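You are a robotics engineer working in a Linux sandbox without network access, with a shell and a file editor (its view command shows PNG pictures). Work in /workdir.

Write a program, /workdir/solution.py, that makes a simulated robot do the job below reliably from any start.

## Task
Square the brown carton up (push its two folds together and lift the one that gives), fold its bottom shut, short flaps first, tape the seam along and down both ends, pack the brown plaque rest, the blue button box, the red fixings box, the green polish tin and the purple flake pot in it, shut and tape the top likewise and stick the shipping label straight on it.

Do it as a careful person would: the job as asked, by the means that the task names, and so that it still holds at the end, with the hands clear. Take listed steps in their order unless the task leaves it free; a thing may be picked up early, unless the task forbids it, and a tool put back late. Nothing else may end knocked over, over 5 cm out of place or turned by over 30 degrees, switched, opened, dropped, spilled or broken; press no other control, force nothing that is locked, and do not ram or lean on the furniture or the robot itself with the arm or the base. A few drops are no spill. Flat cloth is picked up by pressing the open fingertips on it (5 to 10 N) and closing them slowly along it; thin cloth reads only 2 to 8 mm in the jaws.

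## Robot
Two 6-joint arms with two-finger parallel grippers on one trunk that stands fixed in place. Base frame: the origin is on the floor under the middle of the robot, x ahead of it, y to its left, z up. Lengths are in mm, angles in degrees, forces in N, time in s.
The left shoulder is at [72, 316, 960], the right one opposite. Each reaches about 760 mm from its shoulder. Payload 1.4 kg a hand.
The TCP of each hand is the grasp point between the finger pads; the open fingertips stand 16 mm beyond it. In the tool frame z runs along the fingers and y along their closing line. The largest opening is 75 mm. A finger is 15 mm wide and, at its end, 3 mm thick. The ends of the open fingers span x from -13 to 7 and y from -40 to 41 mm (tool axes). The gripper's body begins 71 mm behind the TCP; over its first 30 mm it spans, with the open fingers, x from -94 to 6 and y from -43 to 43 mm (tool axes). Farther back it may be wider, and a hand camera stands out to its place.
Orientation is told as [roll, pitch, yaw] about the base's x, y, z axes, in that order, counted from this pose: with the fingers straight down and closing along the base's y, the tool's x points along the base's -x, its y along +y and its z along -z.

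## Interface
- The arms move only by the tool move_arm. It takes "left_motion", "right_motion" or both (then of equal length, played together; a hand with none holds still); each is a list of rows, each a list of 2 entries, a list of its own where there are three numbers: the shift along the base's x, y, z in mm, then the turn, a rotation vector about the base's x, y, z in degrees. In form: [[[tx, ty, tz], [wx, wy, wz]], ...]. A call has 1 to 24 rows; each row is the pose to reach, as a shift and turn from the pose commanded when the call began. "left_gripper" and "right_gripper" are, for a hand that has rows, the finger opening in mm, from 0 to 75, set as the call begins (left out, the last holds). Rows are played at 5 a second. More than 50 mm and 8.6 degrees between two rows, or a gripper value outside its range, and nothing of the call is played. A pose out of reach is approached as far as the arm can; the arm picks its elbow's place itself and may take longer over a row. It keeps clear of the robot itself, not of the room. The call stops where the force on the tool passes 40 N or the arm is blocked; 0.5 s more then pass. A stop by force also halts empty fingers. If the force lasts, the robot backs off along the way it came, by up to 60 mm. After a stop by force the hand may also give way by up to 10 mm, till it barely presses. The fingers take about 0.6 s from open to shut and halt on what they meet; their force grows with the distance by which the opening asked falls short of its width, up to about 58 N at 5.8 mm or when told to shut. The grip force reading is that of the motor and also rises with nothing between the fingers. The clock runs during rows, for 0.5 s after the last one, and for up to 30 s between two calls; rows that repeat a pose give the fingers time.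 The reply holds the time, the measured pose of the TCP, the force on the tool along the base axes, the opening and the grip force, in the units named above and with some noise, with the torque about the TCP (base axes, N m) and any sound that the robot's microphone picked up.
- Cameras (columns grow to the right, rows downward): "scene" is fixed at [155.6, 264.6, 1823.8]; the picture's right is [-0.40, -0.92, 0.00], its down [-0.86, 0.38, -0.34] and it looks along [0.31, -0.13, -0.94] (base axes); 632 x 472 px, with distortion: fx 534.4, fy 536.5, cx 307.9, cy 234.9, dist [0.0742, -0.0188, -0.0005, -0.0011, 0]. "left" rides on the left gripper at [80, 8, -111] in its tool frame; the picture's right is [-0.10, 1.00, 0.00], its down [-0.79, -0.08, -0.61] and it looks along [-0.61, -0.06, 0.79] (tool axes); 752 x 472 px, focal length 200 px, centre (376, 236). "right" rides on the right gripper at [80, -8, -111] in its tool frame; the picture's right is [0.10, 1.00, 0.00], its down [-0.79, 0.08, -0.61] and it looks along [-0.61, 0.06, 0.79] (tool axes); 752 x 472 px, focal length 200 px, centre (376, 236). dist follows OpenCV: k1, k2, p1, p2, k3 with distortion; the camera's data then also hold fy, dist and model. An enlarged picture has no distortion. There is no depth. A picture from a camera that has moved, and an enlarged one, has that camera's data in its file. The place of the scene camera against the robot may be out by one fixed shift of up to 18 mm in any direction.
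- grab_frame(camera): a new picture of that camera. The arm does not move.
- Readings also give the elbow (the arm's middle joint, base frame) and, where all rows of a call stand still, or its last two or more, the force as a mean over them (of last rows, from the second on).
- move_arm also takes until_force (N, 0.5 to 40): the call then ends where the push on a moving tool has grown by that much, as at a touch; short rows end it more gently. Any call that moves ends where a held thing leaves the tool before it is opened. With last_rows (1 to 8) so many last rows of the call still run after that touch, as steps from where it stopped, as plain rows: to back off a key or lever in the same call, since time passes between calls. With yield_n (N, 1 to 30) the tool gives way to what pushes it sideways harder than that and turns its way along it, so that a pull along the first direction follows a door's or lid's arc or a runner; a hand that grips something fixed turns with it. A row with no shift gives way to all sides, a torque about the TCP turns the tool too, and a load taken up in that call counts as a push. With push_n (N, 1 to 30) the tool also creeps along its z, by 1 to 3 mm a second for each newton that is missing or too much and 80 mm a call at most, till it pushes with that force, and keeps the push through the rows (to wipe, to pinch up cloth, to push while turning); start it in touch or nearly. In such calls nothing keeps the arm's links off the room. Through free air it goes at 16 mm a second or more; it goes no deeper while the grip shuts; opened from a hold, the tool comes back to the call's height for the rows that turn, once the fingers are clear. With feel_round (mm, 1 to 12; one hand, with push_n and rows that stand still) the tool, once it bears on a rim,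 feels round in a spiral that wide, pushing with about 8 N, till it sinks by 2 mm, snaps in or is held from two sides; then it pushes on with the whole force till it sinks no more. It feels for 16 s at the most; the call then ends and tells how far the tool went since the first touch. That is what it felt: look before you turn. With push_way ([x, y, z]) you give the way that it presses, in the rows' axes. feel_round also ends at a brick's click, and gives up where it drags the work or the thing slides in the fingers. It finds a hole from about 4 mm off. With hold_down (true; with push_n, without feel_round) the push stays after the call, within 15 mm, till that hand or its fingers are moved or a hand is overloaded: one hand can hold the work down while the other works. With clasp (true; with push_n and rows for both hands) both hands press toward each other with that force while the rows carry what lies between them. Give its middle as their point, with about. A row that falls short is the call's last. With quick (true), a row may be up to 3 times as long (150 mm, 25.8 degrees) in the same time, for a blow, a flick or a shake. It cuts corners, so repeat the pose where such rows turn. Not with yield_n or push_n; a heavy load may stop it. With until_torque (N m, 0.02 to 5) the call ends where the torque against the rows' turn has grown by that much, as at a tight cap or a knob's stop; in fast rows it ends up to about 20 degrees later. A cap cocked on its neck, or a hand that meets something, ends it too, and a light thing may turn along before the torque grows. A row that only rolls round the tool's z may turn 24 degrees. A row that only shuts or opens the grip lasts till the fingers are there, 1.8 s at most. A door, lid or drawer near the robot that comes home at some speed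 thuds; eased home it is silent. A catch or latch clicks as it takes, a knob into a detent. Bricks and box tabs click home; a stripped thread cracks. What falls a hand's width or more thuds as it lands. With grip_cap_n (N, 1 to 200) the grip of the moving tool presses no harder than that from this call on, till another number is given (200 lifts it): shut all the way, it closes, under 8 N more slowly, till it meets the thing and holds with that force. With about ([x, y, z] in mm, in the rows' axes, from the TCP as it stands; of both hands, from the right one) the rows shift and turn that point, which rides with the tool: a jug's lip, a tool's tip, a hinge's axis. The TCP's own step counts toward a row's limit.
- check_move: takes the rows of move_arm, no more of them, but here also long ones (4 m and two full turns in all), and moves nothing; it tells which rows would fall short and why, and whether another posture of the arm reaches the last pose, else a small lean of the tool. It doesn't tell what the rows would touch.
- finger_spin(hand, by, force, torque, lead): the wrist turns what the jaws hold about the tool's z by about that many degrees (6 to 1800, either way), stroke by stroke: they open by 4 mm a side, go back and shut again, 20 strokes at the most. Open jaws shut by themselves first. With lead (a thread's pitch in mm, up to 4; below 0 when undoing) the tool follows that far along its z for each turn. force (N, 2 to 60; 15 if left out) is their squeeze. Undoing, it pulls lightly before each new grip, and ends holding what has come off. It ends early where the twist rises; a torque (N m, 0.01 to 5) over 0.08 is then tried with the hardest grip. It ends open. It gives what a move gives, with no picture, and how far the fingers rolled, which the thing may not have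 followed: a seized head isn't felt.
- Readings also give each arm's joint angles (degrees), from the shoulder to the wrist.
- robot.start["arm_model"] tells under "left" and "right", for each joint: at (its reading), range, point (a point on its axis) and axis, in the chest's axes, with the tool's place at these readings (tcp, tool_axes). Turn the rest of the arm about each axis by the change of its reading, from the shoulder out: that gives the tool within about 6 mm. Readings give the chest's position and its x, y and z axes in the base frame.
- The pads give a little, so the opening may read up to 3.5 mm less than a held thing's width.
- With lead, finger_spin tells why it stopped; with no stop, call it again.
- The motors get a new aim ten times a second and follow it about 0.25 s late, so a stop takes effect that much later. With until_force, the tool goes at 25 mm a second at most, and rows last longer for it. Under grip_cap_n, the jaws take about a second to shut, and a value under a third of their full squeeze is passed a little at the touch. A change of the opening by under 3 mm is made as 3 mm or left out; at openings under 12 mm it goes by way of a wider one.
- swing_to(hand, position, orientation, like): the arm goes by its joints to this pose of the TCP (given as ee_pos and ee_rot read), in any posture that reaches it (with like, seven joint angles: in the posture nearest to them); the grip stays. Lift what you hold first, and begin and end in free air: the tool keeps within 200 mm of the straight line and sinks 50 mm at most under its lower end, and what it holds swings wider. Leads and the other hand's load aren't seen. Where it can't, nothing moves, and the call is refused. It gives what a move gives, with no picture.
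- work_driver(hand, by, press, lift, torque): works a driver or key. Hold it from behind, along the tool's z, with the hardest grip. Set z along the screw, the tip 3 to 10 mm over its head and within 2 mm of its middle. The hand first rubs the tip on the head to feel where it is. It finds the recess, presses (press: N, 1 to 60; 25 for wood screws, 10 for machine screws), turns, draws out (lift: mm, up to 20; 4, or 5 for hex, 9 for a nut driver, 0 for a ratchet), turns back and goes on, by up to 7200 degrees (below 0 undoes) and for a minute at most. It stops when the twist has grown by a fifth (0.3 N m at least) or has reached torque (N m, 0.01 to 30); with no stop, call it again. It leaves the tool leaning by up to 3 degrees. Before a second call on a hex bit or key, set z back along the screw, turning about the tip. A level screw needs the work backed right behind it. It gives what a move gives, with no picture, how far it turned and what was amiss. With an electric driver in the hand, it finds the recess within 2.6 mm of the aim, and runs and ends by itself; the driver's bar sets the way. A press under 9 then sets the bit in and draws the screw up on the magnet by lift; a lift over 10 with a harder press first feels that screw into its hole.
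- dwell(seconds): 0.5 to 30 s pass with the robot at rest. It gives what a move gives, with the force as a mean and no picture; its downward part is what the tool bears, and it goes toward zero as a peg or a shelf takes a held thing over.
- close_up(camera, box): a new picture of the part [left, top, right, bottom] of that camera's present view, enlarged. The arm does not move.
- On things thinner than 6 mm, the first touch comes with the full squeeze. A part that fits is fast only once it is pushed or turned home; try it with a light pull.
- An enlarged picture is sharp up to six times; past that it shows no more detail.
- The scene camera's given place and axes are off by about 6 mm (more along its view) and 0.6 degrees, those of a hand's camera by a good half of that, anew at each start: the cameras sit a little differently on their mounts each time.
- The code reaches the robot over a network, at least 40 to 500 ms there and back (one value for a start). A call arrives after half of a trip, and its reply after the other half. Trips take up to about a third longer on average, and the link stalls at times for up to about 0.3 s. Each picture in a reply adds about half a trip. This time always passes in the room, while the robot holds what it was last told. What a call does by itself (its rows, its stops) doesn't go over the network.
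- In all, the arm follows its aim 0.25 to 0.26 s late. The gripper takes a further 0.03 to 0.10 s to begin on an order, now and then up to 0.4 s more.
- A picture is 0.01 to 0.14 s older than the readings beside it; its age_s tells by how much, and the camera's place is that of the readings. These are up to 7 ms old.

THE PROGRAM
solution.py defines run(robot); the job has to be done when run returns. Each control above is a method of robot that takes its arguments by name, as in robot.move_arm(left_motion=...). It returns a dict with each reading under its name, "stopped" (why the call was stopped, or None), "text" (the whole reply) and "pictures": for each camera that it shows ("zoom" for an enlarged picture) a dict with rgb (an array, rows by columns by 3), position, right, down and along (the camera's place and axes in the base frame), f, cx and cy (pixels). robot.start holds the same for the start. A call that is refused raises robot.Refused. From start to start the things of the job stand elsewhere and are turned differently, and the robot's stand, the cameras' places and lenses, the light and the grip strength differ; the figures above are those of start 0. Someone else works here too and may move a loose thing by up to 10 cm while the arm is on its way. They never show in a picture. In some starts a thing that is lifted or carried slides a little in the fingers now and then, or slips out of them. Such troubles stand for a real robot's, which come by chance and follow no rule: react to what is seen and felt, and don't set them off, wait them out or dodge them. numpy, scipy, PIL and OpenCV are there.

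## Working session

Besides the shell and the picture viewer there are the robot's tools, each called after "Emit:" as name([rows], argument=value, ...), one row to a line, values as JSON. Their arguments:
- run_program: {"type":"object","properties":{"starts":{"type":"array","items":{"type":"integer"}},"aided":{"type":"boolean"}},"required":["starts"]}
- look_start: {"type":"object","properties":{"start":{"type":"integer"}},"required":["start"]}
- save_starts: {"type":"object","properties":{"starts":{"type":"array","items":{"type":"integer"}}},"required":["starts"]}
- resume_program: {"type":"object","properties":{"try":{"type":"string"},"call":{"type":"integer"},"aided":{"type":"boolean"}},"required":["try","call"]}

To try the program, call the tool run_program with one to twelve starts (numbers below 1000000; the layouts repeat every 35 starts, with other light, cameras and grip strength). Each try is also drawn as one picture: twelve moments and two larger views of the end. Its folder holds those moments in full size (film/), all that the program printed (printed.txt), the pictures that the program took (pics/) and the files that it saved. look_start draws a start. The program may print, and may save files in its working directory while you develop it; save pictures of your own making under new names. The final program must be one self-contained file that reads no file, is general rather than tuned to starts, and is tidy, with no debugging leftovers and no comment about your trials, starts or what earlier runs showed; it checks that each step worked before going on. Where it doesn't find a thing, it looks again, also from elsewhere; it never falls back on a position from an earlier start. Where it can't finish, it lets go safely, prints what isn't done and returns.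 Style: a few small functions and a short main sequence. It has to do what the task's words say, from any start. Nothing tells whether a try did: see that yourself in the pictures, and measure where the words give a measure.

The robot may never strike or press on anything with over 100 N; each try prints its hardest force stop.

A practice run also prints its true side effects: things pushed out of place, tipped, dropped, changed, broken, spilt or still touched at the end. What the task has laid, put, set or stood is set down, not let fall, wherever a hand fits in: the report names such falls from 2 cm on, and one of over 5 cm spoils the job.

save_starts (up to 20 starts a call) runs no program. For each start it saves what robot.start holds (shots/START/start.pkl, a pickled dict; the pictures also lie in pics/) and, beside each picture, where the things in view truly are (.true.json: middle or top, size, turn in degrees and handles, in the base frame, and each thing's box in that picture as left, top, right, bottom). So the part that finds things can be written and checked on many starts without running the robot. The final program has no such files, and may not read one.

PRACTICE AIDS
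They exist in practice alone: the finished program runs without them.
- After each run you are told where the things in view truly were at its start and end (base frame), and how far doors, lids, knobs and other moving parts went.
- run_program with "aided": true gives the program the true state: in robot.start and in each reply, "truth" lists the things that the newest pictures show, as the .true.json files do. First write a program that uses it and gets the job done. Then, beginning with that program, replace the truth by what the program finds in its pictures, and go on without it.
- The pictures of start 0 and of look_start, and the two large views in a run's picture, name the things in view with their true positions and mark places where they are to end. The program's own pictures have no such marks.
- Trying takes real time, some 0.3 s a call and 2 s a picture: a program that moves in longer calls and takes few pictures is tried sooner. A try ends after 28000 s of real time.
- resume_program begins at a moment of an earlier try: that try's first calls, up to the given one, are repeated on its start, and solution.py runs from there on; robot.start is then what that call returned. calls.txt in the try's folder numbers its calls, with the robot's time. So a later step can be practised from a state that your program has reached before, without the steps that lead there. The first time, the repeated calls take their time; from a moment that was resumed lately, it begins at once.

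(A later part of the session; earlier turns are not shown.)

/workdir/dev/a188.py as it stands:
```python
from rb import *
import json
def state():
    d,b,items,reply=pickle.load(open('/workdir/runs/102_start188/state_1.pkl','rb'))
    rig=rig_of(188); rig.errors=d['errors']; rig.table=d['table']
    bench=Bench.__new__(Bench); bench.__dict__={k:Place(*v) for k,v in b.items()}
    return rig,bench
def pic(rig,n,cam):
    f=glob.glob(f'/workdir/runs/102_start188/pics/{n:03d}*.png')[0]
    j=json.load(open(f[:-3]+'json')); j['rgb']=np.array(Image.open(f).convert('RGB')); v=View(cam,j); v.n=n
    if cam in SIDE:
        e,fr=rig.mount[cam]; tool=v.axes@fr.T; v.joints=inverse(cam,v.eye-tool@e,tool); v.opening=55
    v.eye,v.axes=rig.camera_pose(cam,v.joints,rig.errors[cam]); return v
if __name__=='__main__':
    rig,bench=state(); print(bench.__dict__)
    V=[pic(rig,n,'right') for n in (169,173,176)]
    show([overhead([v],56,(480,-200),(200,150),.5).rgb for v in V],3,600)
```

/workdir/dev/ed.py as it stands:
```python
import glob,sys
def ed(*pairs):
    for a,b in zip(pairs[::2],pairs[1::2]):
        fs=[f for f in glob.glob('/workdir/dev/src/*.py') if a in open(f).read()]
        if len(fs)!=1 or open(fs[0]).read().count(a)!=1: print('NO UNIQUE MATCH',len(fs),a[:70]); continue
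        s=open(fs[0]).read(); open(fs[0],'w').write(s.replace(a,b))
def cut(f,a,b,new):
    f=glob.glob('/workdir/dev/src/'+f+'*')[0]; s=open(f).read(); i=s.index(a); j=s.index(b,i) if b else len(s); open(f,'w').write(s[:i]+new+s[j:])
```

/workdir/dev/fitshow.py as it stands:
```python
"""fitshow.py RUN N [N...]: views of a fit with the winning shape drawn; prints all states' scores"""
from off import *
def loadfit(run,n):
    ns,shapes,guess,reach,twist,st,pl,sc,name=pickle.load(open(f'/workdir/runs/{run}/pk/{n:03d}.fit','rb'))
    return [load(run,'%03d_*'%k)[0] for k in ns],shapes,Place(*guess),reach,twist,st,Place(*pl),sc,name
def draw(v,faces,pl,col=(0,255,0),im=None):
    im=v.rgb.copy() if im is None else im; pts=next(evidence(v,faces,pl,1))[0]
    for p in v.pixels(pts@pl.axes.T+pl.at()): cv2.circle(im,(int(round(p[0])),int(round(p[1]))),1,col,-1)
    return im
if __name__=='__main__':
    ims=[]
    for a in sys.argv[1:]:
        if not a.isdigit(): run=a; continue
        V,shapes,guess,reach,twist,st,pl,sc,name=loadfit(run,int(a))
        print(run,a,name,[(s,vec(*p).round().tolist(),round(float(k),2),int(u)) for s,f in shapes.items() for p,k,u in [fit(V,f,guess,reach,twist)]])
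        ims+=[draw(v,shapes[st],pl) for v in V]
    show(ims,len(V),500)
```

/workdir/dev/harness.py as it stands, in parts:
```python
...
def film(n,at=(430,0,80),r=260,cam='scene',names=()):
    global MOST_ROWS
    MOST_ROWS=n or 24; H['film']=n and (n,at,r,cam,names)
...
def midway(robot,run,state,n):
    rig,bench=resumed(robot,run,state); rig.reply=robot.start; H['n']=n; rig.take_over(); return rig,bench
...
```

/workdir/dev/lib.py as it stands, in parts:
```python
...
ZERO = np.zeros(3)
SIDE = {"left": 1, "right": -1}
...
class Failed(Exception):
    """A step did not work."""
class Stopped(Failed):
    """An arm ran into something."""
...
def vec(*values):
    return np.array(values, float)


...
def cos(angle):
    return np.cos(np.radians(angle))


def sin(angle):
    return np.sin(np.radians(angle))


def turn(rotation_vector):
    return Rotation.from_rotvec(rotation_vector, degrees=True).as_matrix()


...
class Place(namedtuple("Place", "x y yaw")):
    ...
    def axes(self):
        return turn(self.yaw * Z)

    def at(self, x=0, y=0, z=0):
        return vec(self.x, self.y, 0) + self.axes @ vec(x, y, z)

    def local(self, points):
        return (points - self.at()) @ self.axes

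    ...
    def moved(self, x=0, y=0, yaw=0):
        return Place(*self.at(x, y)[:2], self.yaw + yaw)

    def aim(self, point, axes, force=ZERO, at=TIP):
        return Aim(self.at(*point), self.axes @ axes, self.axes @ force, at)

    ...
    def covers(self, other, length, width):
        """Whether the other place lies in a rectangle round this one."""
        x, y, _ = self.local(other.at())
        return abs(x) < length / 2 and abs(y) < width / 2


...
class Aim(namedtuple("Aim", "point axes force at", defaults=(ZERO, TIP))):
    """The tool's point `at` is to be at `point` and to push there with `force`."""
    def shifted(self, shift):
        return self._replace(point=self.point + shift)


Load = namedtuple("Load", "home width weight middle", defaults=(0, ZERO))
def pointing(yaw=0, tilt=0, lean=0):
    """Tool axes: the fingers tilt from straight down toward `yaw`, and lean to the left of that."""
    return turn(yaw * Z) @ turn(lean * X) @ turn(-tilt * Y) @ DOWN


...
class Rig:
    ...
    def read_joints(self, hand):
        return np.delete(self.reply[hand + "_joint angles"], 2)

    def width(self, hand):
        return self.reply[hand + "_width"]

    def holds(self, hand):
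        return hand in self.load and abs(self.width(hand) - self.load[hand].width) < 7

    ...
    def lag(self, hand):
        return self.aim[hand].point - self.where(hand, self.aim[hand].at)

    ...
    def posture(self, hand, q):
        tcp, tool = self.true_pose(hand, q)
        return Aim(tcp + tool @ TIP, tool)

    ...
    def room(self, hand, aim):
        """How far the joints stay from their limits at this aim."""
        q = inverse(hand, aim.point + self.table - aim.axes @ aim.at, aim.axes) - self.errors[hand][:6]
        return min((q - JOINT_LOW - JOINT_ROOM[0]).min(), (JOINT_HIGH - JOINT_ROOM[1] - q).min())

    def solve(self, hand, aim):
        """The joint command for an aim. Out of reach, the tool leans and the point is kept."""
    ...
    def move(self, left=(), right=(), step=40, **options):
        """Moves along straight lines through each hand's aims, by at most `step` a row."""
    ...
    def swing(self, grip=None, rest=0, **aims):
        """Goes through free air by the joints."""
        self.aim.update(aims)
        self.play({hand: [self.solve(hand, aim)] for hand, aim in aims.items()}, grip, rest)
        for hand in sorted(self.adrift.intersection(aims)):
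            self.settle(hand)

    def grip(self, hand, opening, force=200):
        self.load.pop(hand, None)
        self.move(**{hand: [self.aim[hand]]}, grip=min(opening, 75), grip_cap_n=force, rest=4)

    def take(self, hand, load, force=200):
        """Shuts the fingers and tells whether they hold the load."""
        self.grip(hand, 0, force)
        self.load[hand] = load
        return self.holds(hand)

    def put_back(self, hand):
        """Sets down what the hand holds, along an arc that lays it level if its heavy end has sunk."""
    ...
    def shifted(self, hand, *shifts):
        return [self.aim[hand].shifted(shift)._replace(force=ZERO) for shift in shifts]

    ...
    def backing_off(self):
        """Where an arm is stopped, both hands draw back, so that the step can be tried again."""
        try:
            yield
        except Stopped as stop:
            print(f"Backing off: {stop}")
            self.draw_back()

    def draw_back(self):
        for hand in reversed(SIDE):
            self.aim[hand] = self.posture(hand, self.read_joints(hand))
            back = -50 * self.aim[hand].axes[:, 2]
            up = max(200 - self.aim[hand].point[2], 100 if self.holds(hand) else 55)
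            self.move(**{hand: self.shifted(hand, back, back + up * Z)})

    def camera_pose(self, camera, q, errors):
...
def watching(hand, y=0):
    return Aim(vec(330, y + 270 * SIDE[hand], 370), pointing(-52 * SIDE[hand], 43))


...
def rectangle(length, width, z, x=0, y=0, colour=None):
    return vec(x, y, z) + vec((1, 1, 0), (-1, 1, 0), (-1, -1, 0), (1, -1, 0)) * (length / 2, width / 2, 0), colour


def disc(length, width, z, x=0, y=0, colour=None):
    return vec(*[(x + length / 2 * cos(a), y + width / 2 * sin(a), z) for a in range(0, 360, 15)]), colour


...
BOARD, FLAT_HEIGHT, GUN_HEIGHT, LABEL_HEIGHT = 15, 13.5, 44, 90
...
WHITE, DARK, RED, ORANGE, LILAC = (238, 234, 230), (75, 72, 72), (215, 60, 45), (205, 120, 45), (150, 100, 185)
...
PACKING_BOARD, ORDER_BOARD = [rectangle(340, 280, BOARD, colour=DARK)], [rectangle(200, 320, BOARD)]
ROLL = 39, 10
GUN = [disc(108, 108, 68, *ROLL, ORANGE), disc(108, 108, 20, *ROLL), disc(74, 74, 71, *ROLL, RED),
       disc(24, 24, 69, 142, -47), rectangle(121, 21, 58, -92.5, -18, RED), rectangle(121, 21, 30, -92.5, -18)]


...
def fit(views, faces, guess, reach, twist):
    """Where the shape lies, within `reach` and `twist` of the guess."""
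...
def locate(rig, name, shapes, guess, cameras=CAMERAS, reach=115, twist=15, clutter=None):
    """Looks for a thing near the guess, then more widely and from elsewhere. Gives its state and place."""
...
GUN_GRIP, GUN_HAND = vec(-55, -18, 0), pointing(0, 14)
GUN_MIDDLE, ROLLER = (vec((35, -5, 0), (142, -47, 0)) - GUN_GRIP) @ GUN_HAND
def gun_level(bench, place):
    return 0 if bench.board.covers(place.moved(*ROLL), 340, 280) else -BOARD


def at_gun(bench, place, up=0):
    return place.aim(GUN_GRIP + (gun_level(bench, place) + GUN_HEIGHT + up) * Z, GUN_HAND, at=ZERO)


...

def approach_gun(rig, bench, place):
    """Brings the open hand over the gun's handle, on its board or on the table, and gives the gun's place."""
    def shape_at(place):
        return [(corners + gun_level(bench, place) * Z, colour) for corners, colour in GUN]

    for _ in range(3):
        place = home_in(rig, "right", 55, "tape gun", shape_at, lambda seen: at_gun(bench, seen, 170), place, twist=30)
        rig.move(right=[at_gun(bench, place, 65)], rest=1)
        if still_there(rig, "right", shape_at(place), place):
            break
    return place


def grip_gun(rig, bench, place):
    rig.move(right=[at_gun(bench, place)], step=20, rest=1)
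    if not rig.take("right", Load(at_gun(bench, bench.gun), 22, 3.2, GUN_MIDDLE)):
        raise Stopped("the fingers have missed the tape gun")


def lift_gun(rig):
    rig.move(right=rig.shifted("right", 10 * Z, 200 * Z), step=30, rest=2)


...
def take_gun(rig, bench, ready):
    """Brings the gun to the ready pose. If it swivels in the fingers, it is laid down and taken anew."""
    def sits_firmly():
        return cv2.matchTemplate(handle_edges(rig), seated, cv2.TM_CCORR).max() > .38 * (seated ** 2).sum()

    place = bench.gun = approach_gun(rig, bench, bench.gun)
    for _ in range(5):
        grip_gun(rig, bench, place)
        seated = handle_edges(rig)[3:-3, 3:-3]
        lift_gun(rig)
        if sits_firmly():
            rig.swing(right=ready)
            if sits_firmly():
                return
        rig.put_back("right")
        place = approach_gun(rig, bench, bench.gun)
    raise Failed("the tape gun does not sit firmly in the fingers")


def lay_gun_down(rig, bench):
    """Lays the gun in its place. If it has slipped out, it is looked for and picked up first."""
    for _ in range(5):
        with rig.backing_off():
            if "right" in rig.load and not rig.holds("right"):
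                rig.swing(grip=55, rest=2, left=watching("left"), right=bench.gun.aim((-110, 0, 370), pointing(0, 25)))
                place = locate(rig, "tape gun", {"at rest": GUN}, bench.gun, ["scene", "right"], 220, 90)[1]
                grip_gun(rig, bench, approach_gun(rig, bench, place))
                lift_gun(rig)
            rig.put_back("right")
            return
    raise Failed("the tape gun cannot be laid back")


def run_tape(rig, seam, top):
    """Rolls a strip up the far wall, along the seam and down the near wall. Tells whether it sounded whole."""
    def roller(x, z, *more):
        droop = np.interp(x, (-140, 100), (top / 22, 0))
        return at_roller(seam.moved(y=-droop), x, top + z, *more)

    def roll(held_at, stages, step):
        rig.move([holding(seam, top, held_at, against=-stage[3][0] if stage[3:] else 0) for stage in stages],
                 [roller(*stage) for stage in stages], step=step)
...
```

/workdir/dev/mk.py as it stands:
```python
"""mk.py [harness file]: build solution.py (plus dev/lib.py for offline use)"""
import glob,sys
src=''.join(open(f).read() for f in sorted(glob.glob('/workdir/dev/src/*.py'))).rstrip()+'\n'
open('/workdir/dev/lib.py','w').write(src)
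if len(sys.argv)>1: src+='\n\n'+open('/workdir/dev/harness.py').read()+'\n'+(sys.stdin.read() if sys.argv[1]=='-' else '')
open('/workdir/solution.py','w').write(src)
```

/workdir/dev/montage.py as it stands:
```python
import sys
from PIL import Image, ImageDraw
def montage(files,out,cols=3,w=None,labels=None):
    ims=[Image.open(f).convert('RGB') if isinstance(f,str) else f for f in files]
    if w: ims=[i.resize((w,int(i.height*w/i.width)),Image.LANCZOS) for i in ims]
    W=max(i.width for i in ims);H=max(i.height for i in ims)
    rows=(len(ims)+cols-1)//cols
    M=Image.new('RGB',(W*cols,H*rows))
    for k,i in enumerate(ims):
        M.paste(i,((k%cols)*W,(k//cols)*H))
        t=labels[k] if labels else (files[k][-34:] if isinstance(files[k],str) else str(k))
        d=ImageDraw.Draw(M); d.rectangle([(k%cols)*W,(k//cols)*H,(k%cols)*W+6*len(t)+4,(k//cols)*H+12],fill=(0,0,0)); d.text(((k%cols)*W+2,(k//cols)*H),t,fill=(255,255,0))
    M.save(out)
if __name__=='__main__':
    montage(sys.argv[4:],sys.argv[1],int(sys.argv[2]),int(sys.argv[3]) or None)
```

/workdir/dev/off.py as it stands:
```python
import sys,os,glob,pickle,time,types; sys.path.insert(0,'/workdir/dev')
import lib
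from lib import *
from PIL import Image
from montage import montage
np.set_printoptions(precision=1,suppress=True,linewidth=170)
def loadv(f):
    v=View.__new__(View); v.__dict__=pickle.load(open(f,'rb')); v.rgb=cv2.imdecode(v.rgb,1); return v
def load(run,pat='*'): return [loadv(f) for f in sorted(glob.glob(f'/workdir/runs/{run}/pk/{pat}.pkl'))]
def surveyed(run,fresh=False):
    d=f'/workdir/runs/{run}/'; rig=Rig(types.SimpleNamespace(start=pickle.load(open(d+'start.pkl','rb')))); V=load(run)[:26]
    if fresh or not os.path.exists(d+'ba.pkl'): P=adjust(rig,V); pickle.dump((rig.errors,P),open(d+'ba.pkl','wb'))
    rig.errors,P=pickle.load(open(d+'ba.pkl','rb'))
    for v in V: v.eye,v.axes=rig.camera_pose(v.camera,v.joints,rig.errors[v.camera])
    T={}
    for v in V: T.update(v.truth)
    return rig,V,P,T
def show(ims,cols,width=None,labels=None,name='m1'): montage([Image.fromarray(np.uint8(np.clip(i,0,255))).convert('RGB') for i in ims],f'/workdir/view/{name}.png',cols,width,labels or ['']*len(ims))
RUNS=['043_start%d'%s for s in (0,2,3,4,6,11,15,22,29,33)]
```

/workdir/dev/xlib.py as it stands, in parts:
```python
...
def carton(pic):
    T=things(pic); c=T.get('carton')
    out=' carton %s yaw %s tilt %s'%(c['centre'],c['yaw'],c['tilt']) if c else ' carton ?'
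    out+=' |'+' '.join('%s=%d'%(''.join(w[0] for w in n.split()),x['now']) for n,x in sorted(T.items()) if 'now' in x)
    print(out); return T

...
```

View /workdir/view/m1.png

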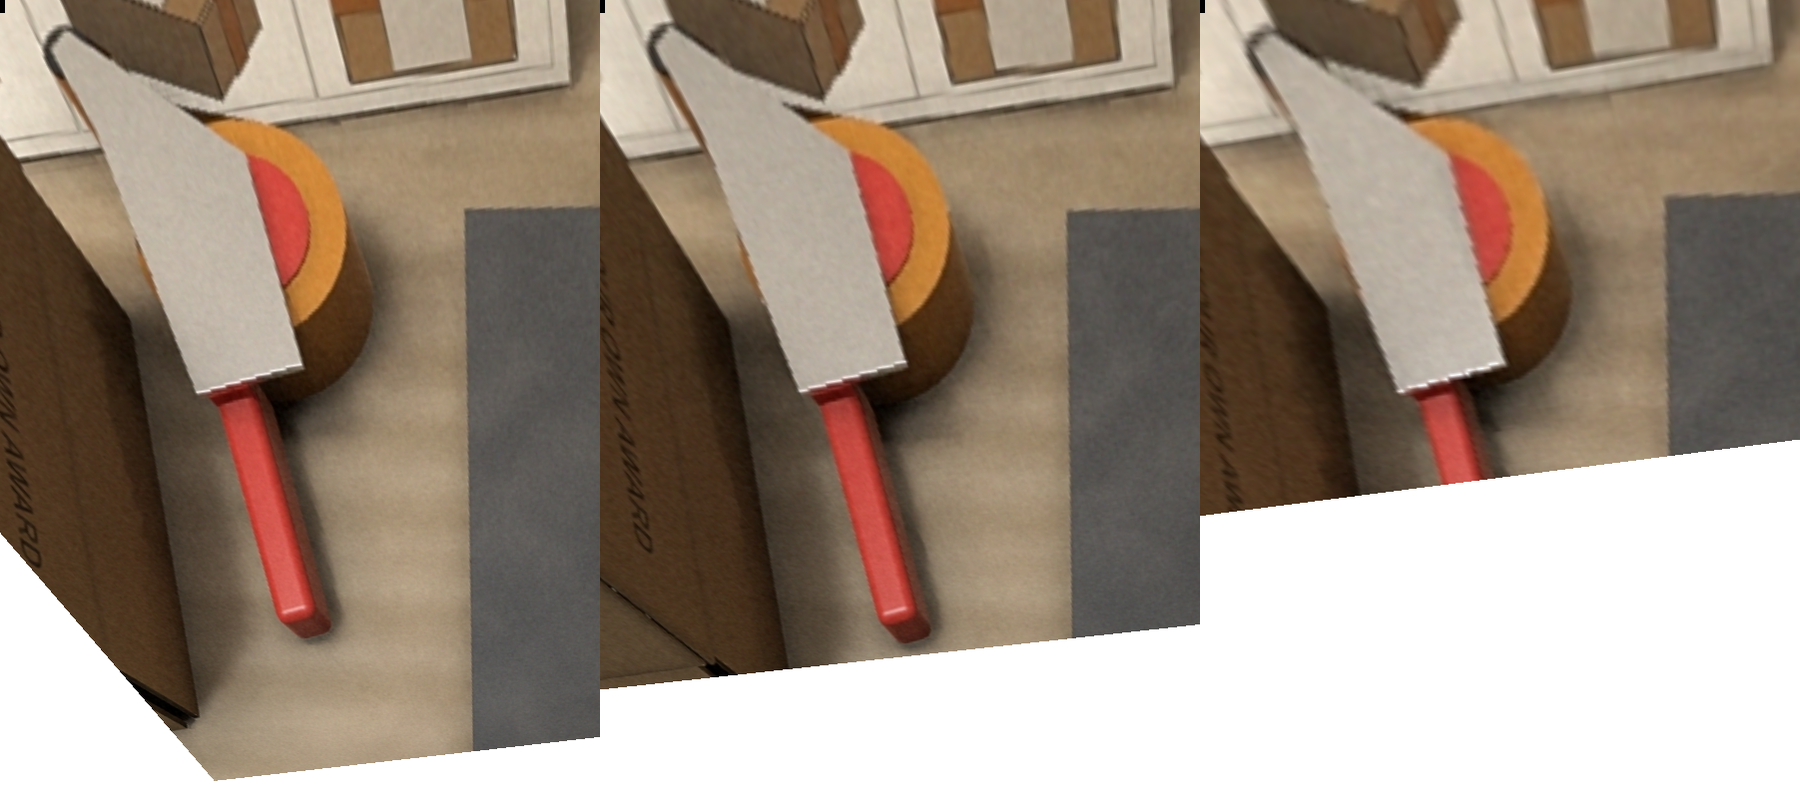

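```bash
cd /workdir/dev; cp -r src src_bak_102; python - <<'E'
from ed import *
ed('''       disc(24, 24, 69, 142, -47), rectangle(121, 21, 58, -92.5, -18, RED), rectangle(121, 21, 30, -92.5, -18)]
''','''       disc(24, 24, 69, 142, -47), *HANDLE]
UPTURNED_GUN = [disc(108, 108, 66, 39, -46, ORANGE), disc(108, 108, 18, 39, -46), disc(74, 74, 67, 39, -46, RED),
                (vec((-38, -6, 71), (-38, -61, 71), (72, -61, 71), (153, 7, 71), (147, 17, 71)), None), *HANDLE]
''',
'''ROLL = 39, 10
''','''ROLL, HANDLE = (39, 10), [rectangle(121, 21, 58, -92.5, -18, RED), rectangle(121, 21, 30, -92.5, -18)]
''',
'''        for hand in reversed(SIDE):
            self.aim[hand] = self.posture(hand, self.read_joints(hand))
            back = -50 * self.aim[hand].axes[:, 2]
            up = max(200 - self.aim[hand].point[2], 100 if self.holds(hand) else 55)
            self.move(**{hand: self.shifted(hand, back, back + up * Z)})
''','''        def retreat(hand):
            self.aim[hand] = self.posture(hand, self.read_joints(hand))
            back = -50 * self.aim[hand].axes[:, 2]
            up = max(200 - self.aim[hand].point[2], 100 if self.holds(hand) else 55)
            self.move(**{hand: self.shifted(hand, back, back + up * Z)})

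        for side in reversed(SIDE):
            try:
                retreat(side)
            except Stopped:
                retreat(side)
''',
'''    return 0 if bench.board.covers(place.moved(*ROLL), 340, 280) else -BOARD
''','''    return 0 if bench.board.covers(place.moved(ROLL[0], GUN_GRIP[1]), 340, 280) else -BOARD
''',
'''    return place.aim(GUN_GRIP + (gun_level(bench, place) + GUN_HEIGHT + up) * Z, GUN_HAND, at=ZERO)
''','''    """The hand over the handle. Beside the board it leans away from the carton."""
    lean = turn(np.interp(bench.board.local(place.at(*GUN_GRIP))[1], (170, 240), (0, 10)) * X)
    point = place.at(*GUN_GRIP) + (gun_level(bench, place) + GUN_HEIGHT) * Z
    return Aim(point + up * lean[:, 2], lean @ place.axes @ GUN_HAND, at=ZERO)
''',
'def approach_gun(rig, bench, place):','def approach_gun(rig, bench, place, shape):',
'colour) for corners, colour in GUN]','colour) for corners, colour in shape]',
'    place = bench.gun = approach_gun(rig, bench, bench.gun)','    place = bench.gun = approach_gun(rig, bench, bench.gun, GUN)',
'        place = approach_gun(rig, bench, bench.gun)','        place = approach_gun(rig, bench, bench.gun, GUN)',
)
cut('4','def lay_gun_down','def run_tape','''def pick_up_gun(rig, bench):
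    """Looks for the gun that has slipped out and lifts it. Tells whether it is the wrong way up."""
    shapes = {False: GUN, True: UPTURNED_GUN}
    rig.swing(grip=55, rest=2, left=watching("left"), right=bench.gun.aim((-110, 0, 370), pointing(0, 25)))
    upturned, place = locate(rig, "tape gun", shapes, bench.gun, ["right"], 220, 90)
    grip_gun(rig, bench, approach_gun(rig, bench, place, shapes[upturned]))
    lift_gun(rig)
    return upturned


def turn_gun_over(rig):
    """The left hand takes the end of the handle and rolls the gun over, and the right one grips it anew."""
    def across(away=0):
        return Aim(meeting, slant @ GUN_HAND, at=away * Z)

    def from_behind(roll, away=0):
        return Aim(meeting, slant @ pointing(0, 90) @ turn(roll * Z), at=vec(-3, 0, 50 + away))

    meeting, slant = vec(380, -60, 380), turn(-75 * Z) @ turn(40 * Y)
    rig.swing(left=from_behind(90, 120))
    rig.move(right=[across().shifted(-130 * Y), across()])
    rig.grip("left", 70)
    rig.move([from_behind(90)], step=15, rest=1)
    rig.grip("left", 0)
    if rig.width("left") < 20:
        raise Stopped("the left hand has missed the tape gun")
    rig.move(right=[across()] * 4 + [across(80)], grip=60)
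    rig.move([from_behind(0), from_behind(-90)], rest=2)
    rig.move(right=[across(away).shifted(-rig.lag("left")) for away in (80, 0)], step=15, rest=1)
    if not rig.take("right", rig.load["right"]):
        raise Stopped("the right hand has missed the tape gun")
    rig.move([from_behind(-90)] * 4 + [from_behind(-90, 120)], grip=70)


def lay_gun_down(rig, bench):
    """Lays the gun in its place. If it has slipped out, it is picked up and set right first."""
    upturned = False
    for _ in range(5):
        with rig.backing_off():
            if "right" in rig.load and not rig.holds("right"):
                upturned = pick_up_gun(rig, bench)
            if upturned:
                turn_gun_over(rig)
                upturned = False
            rig.put_back("right")
            return
    raise Failed("the tape gun cannot be laid back")


''')
E
python mk.py; cat > a188b.py <<'E'
from a188 import *
from fitshow import draw
rig,bench=state()
ims=[]
for n in (169,173,176,153):
    v=pic(rig,n,'right'); t=time.time()
    F={k:fit([v],s,bench.gun,220,90) for k,s in ((0,GUN),(1,UPTURNED_GUN))}
    print(n,[(vec(*f.place),round(f.score,2)) for f in F.values()],time.time()-t)
    k=max(F,key=lambda k:F[k].score); ims.append(draw(v,(GUN,UPTURNED_GUN)[k],F[k].place))
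show(ims,2,750)
for c in rig.errors: rig.errors[c]*=0
res=[]
import itertools
for x,y,z,yaw,p in itertools.product((300,340,380,420,460),(-140,-100,-60,-20,20),(330,380),(-90,-75,-60,-45),(30,40,50)):
    m=vec(x,y,z); sl=turn(yaw*Z)@turn(p*Y)
    r=min(rig.room('right',Aim(m+d*Y,sl@GUN_HAND,at=a*Z)) for a,d in((0,0),(80,0),(0,-130)))
    l=min(rig.room('left',Aim(m,sl@pointing(0,90)@turn(ro*Z),at=vec(-3,0,50+a))) for ro,a in ((90,120),(90,0),(45,0),(0,0),(-45,0),(-90,0),(-90,120)))
    res.append((round(min(r,l),1),round(r),round(l),x,y,z,yaw,p))
for r in sorted(res)[::-1][:14]: print(r)
E
python a188b.py
```

```text
169 [(array([ 514.4, -182.1,   -1.4]), np.float64(0.21)), (array([ 506. , -140.1,   17.1]), np.float64(0.66))] 10.338609218597412
173 [(array([ 515. , -179.4,   -6.5]), np.float64(0.22)), (array([ 506. , -141.6,   16.6]), np.float64(0.71))] 10.034848928451538
176 [(array([ 569.4, -212.4,   92.5]), np.float64(0.2)), (array([ 508.1, -140.8,   17.5]), np.float64(0.76))] 8.974356651306152
153 [(array([ 444.9, -334.7,    0.4]), np.float64(0.95)), (array([ 431.1, -298.3,   23.8]), np.float64(0.36))] 8.928938388824463
(np.float64(-10.7), -11, -6, 300, -20, 330, -75, 50)
(np.float64(-14.9), -6, -15, 300, 20, 330, -75, 50)
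(np.float64(-15.3), -15, -11, 340, -20, 330, -75, 50)
(np.float64(-15.8), -16, -1, 300, -60, 330, -75, 50)
(np.float64(-17.1), -17, -8, 300, -20, 330, -75, 40)
(np.float64(-18.9), -15, -19, 300, -100, 330, -90, 40)
(np.float64(-19.2), -19, -12, 300, -140, 330, -90, 40)
(np.float64(-19.7), -20, -5, 340, -60, 330, -75, 50)
(np.float64(-19.8), -20, 1, 300, -60, 330, -75, 40)
(np.float64(-20.1), -20, -17, 340, -140, 330, -90, 40)
(np.float64(-20.5), -12, -20, 340, 20, 330, -75, 50)
(np.float64(-21.0), -21, -19, 300, -100, 330, -90, 30)
(np.float64(-21.3), -21, 1, 300, -100, 330, -75, 50)
(np.float64(-22.4), -10, -22, 300, -100, 330, -90, 50)
```

View /workdir/view/m1.png

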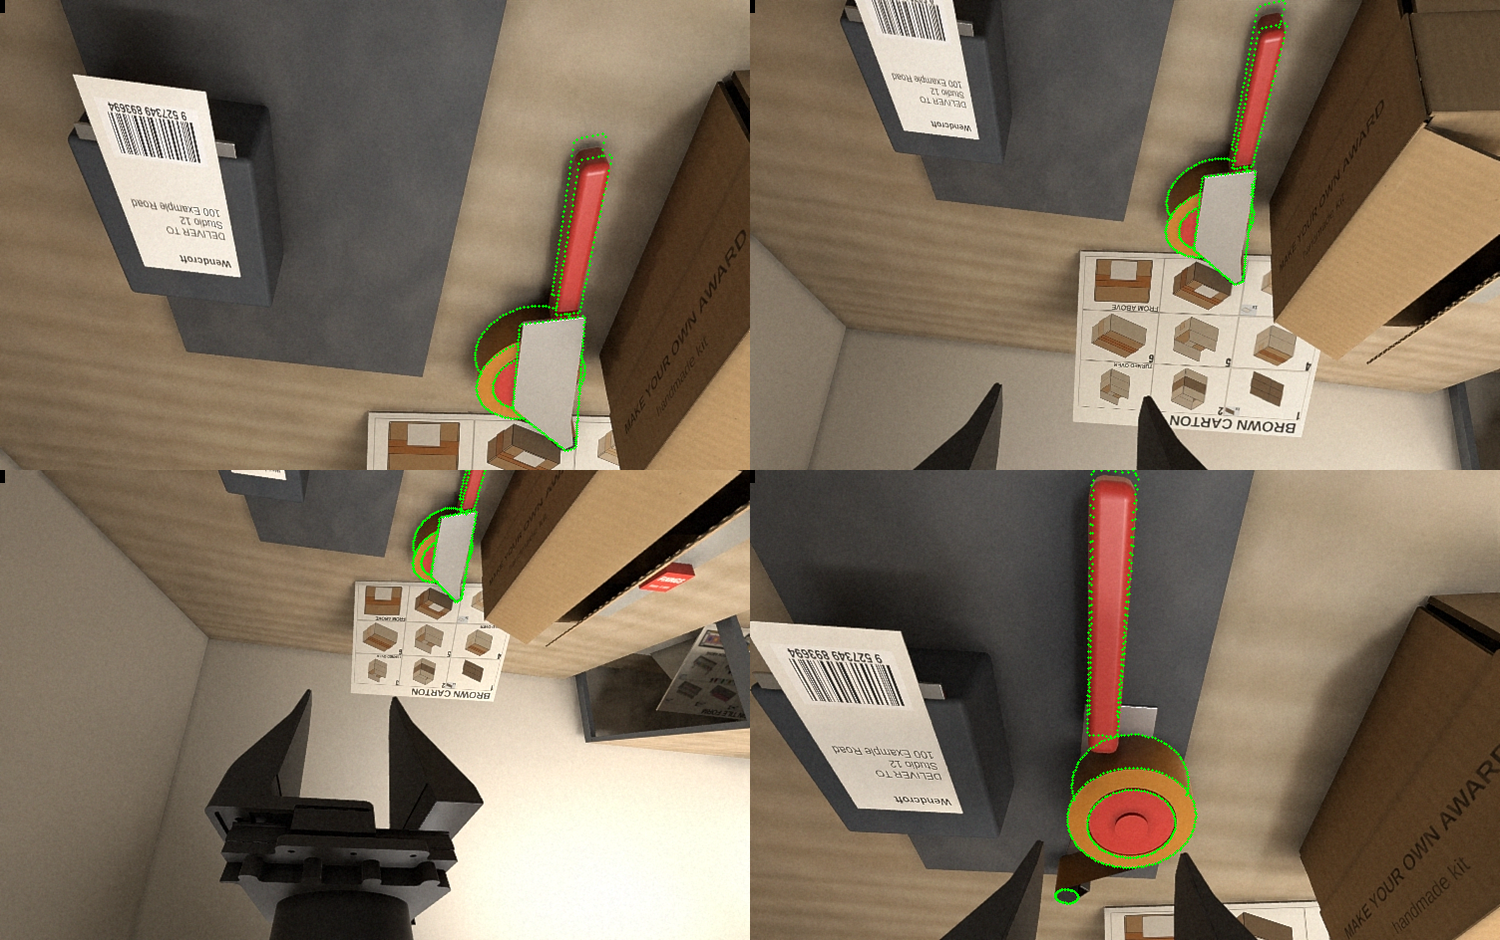

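```bash
cd /workdir/dev; cat > a188c.py <<'E'
from a188 import *
from scipy.optimize import differential_evolution
rig,bench=state()
for c in rig.errors: rig.errors[c]*=0
rig.table=740*Z
def aims(p,r0):
    x,y,z,yaw,pi,ro=p
    m=vec(x,y,z); sl=turn(yaw*Z)@turn(pi*Y)@turn(ro*X)
    return [('right',Aim(m,sl@GUN_HAND,at=a*Z)) for a in(0,80)]+[('left',Aim(m,sl@pointing(0,90)@turn((r0+r)*Z),at=vec(-3,0,50+a))) for r,a in ((90,80),(90,0),(0,0),(-90,0),(-90,80))]
for r0 in (0,90,-90):
    f=lambda p:-min(rig.room(h,a) for h,a in aims(p,r0))
    R=differential_evolution(f,[(300,500),(-250,150),(300,450),(-100,-10),(15,75),(-60,60)],maxiter=40,popsize=10,seed=1,polish=False)
    print(r0,R.x,-R.fun)
    for h,a in aims(R.x,r0): print('  ',h,rig.solve(h,a))
E
time python a188c.py
```

```text
0 [305.3   1.6 300.2 -18.1  32.1  45.4] 21.894167226642395
   right [ 31.3   1.2 106.4  40.8  55.1  78.1]
   right [22.2 -3.2 97.1 60.7 50.8 68. ]
   left [ 94.  -12.1 110.1  60.2 145.5 -70.6]
   left [ 79.8 -10.4 120.7  32.1 138.5 -90.7]
   left [ 74.4  -8.2 108.4  37.6 135.1  -6.8]
   left [ 66.6 -19.4 117.8  34.3 129.6  75.7]
   left [ 81.3 -23.  108.1  58.6 139.4  91.1]
90 [301.7 148.4 352.9 -32.3  37.2  44.9] -11.913876120448677
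   right [ 51.7  14.3  82.8  38.6  72.8 111.6]
   right [ 47.8   5.3  80.4  50.9  70.1 108.5]
   left [-11.  -51.4 110.2  77.1  56.7 105.4]
   left [  5.4 -46.2 124.2  53.9  64.1 113. ]
   left [  58.7  -46.2  124.2   53.8  115.8 -113. ]
   left [ 44.4 -38.5 112.1  53.7  99.6 -37.6]
   left [ 54.9 -41.8  98.   72.8 107.9 -30.8]
-90 [482.9 149.4 319.2 -41.2  18.8  59.7] 10.137078295624505
   right [ 42.4  30.7  73.5  17.6  88.7 102.7]
   right [ 42.1  14.9  86.1  20.9  88.4 102.6]
   left [ -0.9 -33.5 131.2  16.3  50.5 -75.9]
   left [ 10.6 -18.8 129.9  -0.2  61.1 -70.5]
   left [  1.5 -10.6 120.1   3.7  52.7  15.3]
   left [ -3.   -8.7 130.4  -7.   48.5 102.9]
   left [-15.8 -21.1 131.7  10.7  37.2  93.9]
real	0m7.349s
user	0m7.374s
sys	0m0.038s
```

```bash
cd /workdir/dev; cat >> a188c.py <<'E'
print()
def low(p,r0):
    x,y,z,yaw,pi,ro=p
    g=min(z-200*sin(pi)-45*cos(pi),z-94*sin(pi)-85)
    pts=vec((100,8,-125),(-94,43,-85),(-94,-43,-85),(-80,0,-200))
    return min(g,min((a.point+(pts-a.at)@a.axes.T)[:,2].min() for h,a in aims(p,r0)))
for r0 in (0,-90):
  for seed in (1,2):
    f=lambda p:-min(min(rig.room(h,a) for h,a in aims(p,r0)),low(p,r0)-275)
    R=differential_evolution(f,[(370,500),(-250,200),(300,520),(-100,-10),(0,75),(-70,70)],maxiter=60,popsize=10,seed=seed,polish=False)
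    print(r0,R.x,-R.fun,low(R.x,r0))
    for h,a in aims(R.x,r0): print('  ',h,rig.solve(h,a))
E
sed -i 's/^for r0 in (0,90,-90):/for r0 in ():/' a188c.py; time python a188c.py
```

```text
0 [370.    3.8 411.  -10.2  27.   56.3] 4.939919153900149 280.20709678121733
   right [25.2 12.6 72.9 56.8 47.3 71.5]
   right [15.9 13.  59.3 77.9 42.2 60.5]
   left [ 83.5  -4.3  85.2  69.  148.9 -89.8]
   left [  70.3   -4.6   96.8   42.7  140.8 -108. ]
   left [ 67.3   3.   77.7  51.7 138.7 -21.2]
   left [ 60.1  -6.5  85.7  48.5 133.2  62. ]
   left [ 73.2  -7.3  74.4  70.6 142.9  75.4]
0 [372.1  -2.6 414.6 -10.2  28.3  57.7] 4.520906690003557 280.1352401046894
   right [23.8 12.1 73.6 56.5 45.4 72.1]
   right [14.1 12.9 59.9 78.3 40.2 60.2]
   left [ 82.7  -2.   80.6  71.5 147.4 -91.3]
   left [  70.    -2.5   92.7   46.   139.9 -108.5]
   left [ 67.1   6.1  72.3  55.5 137.8 -21.6]
   left [ 60.   -3.3  80.4  52.1 132.5  61.6]
   left [ 72.4  -3.6  68.2  74.  141.5  74.3]
-90 [467.4 199.7 393.8 -34.4  11.6  70. ] 14.816456809693307 289.9449736135447
   right [47.5 33.6 60.3 17.2 92.4 98. ]
   right [48.  15.7 79.5 16.  92.8 98.2]
   left [-11.6 -43.2 129.2  19.8  45.  -81.7]
   left [  3.7 -29.7 128.8   3.6  59.9 -76.8]
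   left [ -6.2 -21.1 118.1   7.4  50.3  10.2]
   left [-11.8 -18.9 128.   -3.3  44.8  98.2]
   left [-27.4 -29.3 128.4  13.7  30.1  89.4]
-90 [ 495.8 -126.   433.5  -64.1   14.8   69.8] 12.627034722689203 324.4931033580529
   right [ 16.4  -6.2 101.2  16.9  89.7 100.3]
   right [ 16.3 -20.2 104.6  27.5  89.6 100.3]
   left [ 34.2  -0.4  89.7  16.9  61.1 -78.2]
   left [ 39.6  14.   78.4  13.   66.3 -76.4]
   left [33.7 23.3 59.9 23.  60.6 11.6]
   left [ 30.   20.6  75.3  10.8  57.1 100.4]
   left [23.3  7.2 87.2 14.  50.7 97.8]
real	0m17.370s
user	0m17.348s
sys	0m0.068s
```

```bash
cd /workdir/dev; python - <<'E'
from ed import *
cut('4','    meeting, slant = vec(380','def lay_gun_down','''    meeting, slant = vec(495, -125, 430), turn(-64 * Z) @ turn(15 * Y) @ turn(70 * X)
    rig.swing(right=across())
    rig.swing(grip=70, left=from_behind(0, 100))
    rig.move([from_behind(0)], step=15, rest=1)
    rig.grip("left", 0)
    if rig.width("left") < 15:
        raise Stopped("the left hand has missed the tape gun")
    rig.move(right=[across()] * 4 + [across(80)], grip=60)
    rig.move([from_behind(-90), from_behind(-180)], rest=2)
    rig.move(right=[across(away).shifted(-rig.lag("left")) for away in (80, 0)], step=15, rest=1)
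    if not rig.take("right", rig.load["right"]):
        raise Stopped("the right hand has missed the tape gun")
    rig.move([from_behind(-180)] * 4 + [from_behind(-180, 100)], grip=70)


''')
E
python mk.py - <<'E'
def main(robot):
    rig,bench=midway(robot,'102_start188',1,135)
    rig.load['right']=Load(at_gun(bench,bench.gun),22,3.2,GUN_MIDDLE); bench.carton=bench.taping
    rig.draw_back()
    film(24,(470,-130,250),330,'scene',('gun',))
    lay_gun_down(rig,bench)
    film(0)
E
```

```text
(no output)
```

Emit:
resume_program(try="102_start188", call=135, aided=true)

```text
start 188: the program ran to its end; ended at 407 s after 52 calls; force stops 0; side effects: none; picture: runs/104_start188/film.png
truly, at the start (base frame, mm): brown carton middle [386.0, 10.0, 742.0], turned -91.0 degrees; brown plaque rest middle [408.0, 269.0, 767.0], turned 93.0 degrees; brown carton inside top [341.0, 11.0, 828.0], turned -91.0 degrees; blue button box middle [650.0, 236.0, 769.0], turned 93.0 degrees; red fixings box middle [561.0, 317.0, 770.0], turned 93.0 degrees; green polish tin middle [485.0, 233.0, 766.0], turned 93.0 degrees; purple flake pot middle [563.0, 212.0, 774.0], turned 93.0 degrees; shipping label middle [406.0, -495.0, 830.0], turned -89.0 degrees; brown carton back bottom flap middle [288.0, -158.0, 752.0], turned to 0.0 degrees (shut 90.0, open 0.0); brown carton back wall middle [382.0, -160.0, 752.0], turned to 178.0 degrees (shut 90.0, open 0.0); brown carton front bottom flap middle [292.0, 12.0, 742.0], turned to 0.0 degrees (shut 90.0, open 0.0); brown carton left bottom flap middle [296.0, 47.0, 749.0], turned to 0.0 degrees (shut 90.0, open 0.0); brown carton back top flap middle [476.0, -162.0, 752.0], turned to 0.0 degrees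 (shut 90.0, open 0.0); brown carton left wall middle [386.0, 45.0, 749.0], turned to 2.0 degrees (shut 90.0, open 0.0); brown carton front top flap middle [479.0, 8.0, 742.0], turned to 0.0 degrees (shut 90.0, open 0.0); order board middle [539.0, 266.0, 747.0], turned 93.0 degrees
truly, at the end (base frame, mm): brown carton middle [431.0, 66.0, 876.0], turned -170.0 degrees; brown plaque rest middle [409.0, 277.0, 767.0], turned 91.0 degrees; brown carton inside top [446.0, -19.0, 921.0], turned -170.0 degrees; blue button box middle [650.0, 238.0, 769.0], turned 91.0 degrees; red fixings box middle [563.0, 321.0, 770.0], turned 91.0 degrees; green polish tin middle [485.0, 239.0, 766.0], turned 91.0 degrees; purple flake pot middle [562.0, 216.0, 774.0], turned 91.0 degrees; shipping label middle [406.0, -495.0, 830.0], turned -89.0 degrees; red tape gun middle [466.0, -341.0, 784.0], turned -3.0 degrees; label feeder middle [432.0, -495.0, 792.0], turned -89.0 degrees; packing board middle [451.0, -422.0, 747.0], turned -89.0 degrees; brown carton front bottom flap middle [437.0, 32.0, 953.0], turned to 53.0 degrees (shut 90.0, open 0.0); brown carton back wall middle [454.0, -106.0, 876.0], turned to 92.2 degrees (shut 90.0, open 0.0); brown carton back bottom flap middle [448.0, -72.0, 953.0], turned to 53.4 degrees (shut 90.0, open 0.0); brown carton right bottom flap middle [365.0, -35.0, 924.0], turned to 88.9 degrees (shut 90.0, open 0.0); brown carton left bottom flap middle [520.0, -5.0, 924.0], turned to 88.9 degrees (shut 90.0, open 0.0)
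truly, parts that move: brown carton back bottom flap turns from 90 (shut) to 0 (open) degrees: 0 at the start, 0 to 90.3 on the way, 53.4 at the end; brown carton back wall turns from 90 (shut) to 0 (open) degrees: 178 at the start, 45 to 178 on the way, 92.2 at the end; brown carton front bottom flap turns from 90 (shut) to 0 (open) degrees: 0 at the start, 0 to 90.3 on the way, 53 at the end; brown carton left bottom flap turns from 90 (shut) to 0 (open) degrees: 0 at the start, 0 to 144.2 on the way, 88.9 at the end; brown carton back top flap turns from 90 (shut) to 0 (open) degrees: 0 at the start, -0.2 to 3.5 on the way, 0.1 at the end; brown carton left wall turns from 90 (shut) to 0 (open) degrees: 2 at the start, 2 to 135 on the way, 87.8 at the end; brown carton front top flap turns from 90 (shut) to 0 (open) degrees: 0 at the start, -0.6 to 2.6 on the way, 1.7 at the end; brown carton left top flap turns from 90 (shut) to 0 (open) degrees: 0 at the start, 0 to 0 on the way, -0 at the end
```

```bash
cd /workdir; grep -v "^   snap" runs/104_start188/log.txt | cut -c1-170; grep "^   snap" runs/104_start188/log.txt | sed 's/ true.*|/|/' | cut -c1-70 | tr '\n' ';'; cd dev; python - <<'E'
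from off import *
V=load('104_start188','*scene'); V=V[4:19]
show([v.rgb for v in V],5,380,[str(v.n) for v in V])
E
```

```text
    . 136 t325 retreat:425 r [ 420 -312  343] e[ 0 -7 -3] F[-2  0 -1] w0
    . 137 t327 retreat:425 l [431 -16 263] e[ 3  0 -6] F[ 0 -1 -2] w0
== 137 t327 real 244 lay_gun_down
    . 138 t330 pick_up_gun:1221 l [332 271 365] e[ 2  1 -5] F[ 1 -1  0] w55 r [ 332 -334  368] e[-3 -4 -2] F[ 2 -1  1] w55
SEE 142 t332 tape gun True [ 503.2 -144.9   16.9] off [ 58.4 187.7  18.3] s0.63 cpu9
    . 143 t345 home_in:840 r [ 452 -208  198] e[-4 -1  2] F[-3  0  0] w55
SEE 145 t345 tape gun at rest [ 517.5 -135.4   16.1] off [14.2  9.6 -0.8] s0.71 cpu1 true [535.0, -173.0, 767.0] yaw 14.0 tilt 176
    . 146 t348 home_in:840 r [ 471 -198  197] e[ 1 -1  1] F[-4 -1 -1] w55
SEE 148 t348 tape gun at rest [ 517.5 -135.4   16.1] off [0. 0. 0.] s0.73 cpu1 true [535.0, -173.0, 767.0] yaw 14.0 tilt 176
    . 149 t350 approach_gun:1174 r [ 469 -179   95] e[0 0 2] F[0 0 1] w55
SEE 151 t350 tape gun at rest [ 513.3 -138.1   14.9] off [-4.1 -2.8 -1.2] s0.45 cpu0 true [535.0, -173.0, 767.0] yaw 14.0 tilt 176
  STILL 151 True
    . 152 t353 grip_gun:1181 r [ 465 -169   32] e[-4 -1  3] F[-2 -1  5] w55
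    . 154 t356 grip_gun:1182 r [ 470 -169   33] e[ 0 -2  4] F[ 1  0 10] w22
    . 156 t359 lift_gun:1187 r [ 469 -168  232] e[-1  0  3] F[ 0 -2 -6] w22
    . 158 t363 turn_gun_over:1237 r [ 489 -125  426] e[-6  0 -4] F[ 3  0 -2] w22
    . 160 t366 turn_gun_over:1238 l [ 487 -125  423] e[-8  0 -7] F[0 0 1] w70
    . 162 t369 turn_gun_over:1239 l [ 492 -124  428] e[-3  1 -2] F[-2  3 -2] w70
    . 164 t372 turn_gun_over:1240 l [ 493 -124  428] e[-2  1 -2] F[2 1 3] w22
    . 166 t375 turn_gun_over:1243 r [ 502 -125  463] e[ 7  0 33] F[0 1 1] w60
    . 168 t381 turn_gun_over:1244 l [ 495 -118  393] e[  0   7 -37] F[ 5 -3  0] w22
    . 170 t383 turn_gun_over:1244 l [ 495 -120  394] e[  0   5 -36] F[ 6 -3  0] w22
    . 172 t386 turn_gun_over:1245 r [ 492 -119  389] e[-3  0 -5] F[-3  0 -2] w60
    . 174 t388 turn_gun_over:1246 r [ 494 -119  394] e[-1  0  0] F[-1  1  2] w22
    . 176 t391 turn_gun_over:1248 l [ 504 -124  435] e[9 1 5] F[ 3 -1  2] w70
    . 178 t395 put_back:390 r [ 453 -341  250] e[0 1 6] F[-5  1 -5] w22
    . 180 t400 put_back:391 r [ 394 -352   53] e[ 5 -3  7] F[-3  1  2] w22
    . 182 t402 put_back:393 r [ 393 -351   47] e[ 4 -2  3] F[-4 -1  6] w22
    . 184 t404 put_back:394 r [ 392 -351   45] e[ 3 -2  1] F[0 0 1] w55
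    . 186 t406 put_back:395 r [ 397 -352  211] e[ 8 -3 -3] F[ 1  0 -2] w55
== 187 t406 real 343 end
   snap 139  true [442 -20 876] yaw -170 tilt 90 bb53 fb53 lb88 rb88 r;   snap 144 | red tape g [ 535 -173  767] y14 t176;   snap 147 | red tape g [ 535 -173  767] y14 t176;   snap 150 | red tape g [ 535 -173  767] y14 t176;   snap 153 | red tape g [ 539 -171  767] y15 t176;   snap 155 | red tape g [ 542 -173  770] y14 t172;   snap 157 | red tape g [ 538 -171  964] y15 t170;   snap 159 | red tape g [ 513 -185 1130] y-65 t111;   snap 161 | red tape g [ 513 -185 1130] y-65 t111;   snap 163 | red tape g [ 513 -185 1130] y-65 t111;   snap 165 | red tape g [ 514 -185 1133] y-65 t110;   snap 167 | red tape g [ 503 -181 1102] y-66 t111;   snap 169 | red tape g [ 525 -188 1121] y-63 t83;   snap 171 | red tape g [ 529 -186 1120] y-63 t70;   snap 173 | red tape g [ 529 -186 1120] y-63 t70;   snap 175 | red tape g [ 530 -186 1124] y-63 t71;   snap 177 | red tape g [ 525 -182 1108] y-62 t68;   snap 179 | red tape g [ 521 -332  985] y-3 t3;   snap 181 | red tape g [ 467 -340  788] y-3 t3;   snap 183 | red tape g [ 466 -341  785] y-2 t1;   snap 185 | red tape g [ 466 -341  784] y-3 t0;   snap 187 | red tape g [ 466 -341  784] y-3 t0;
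```

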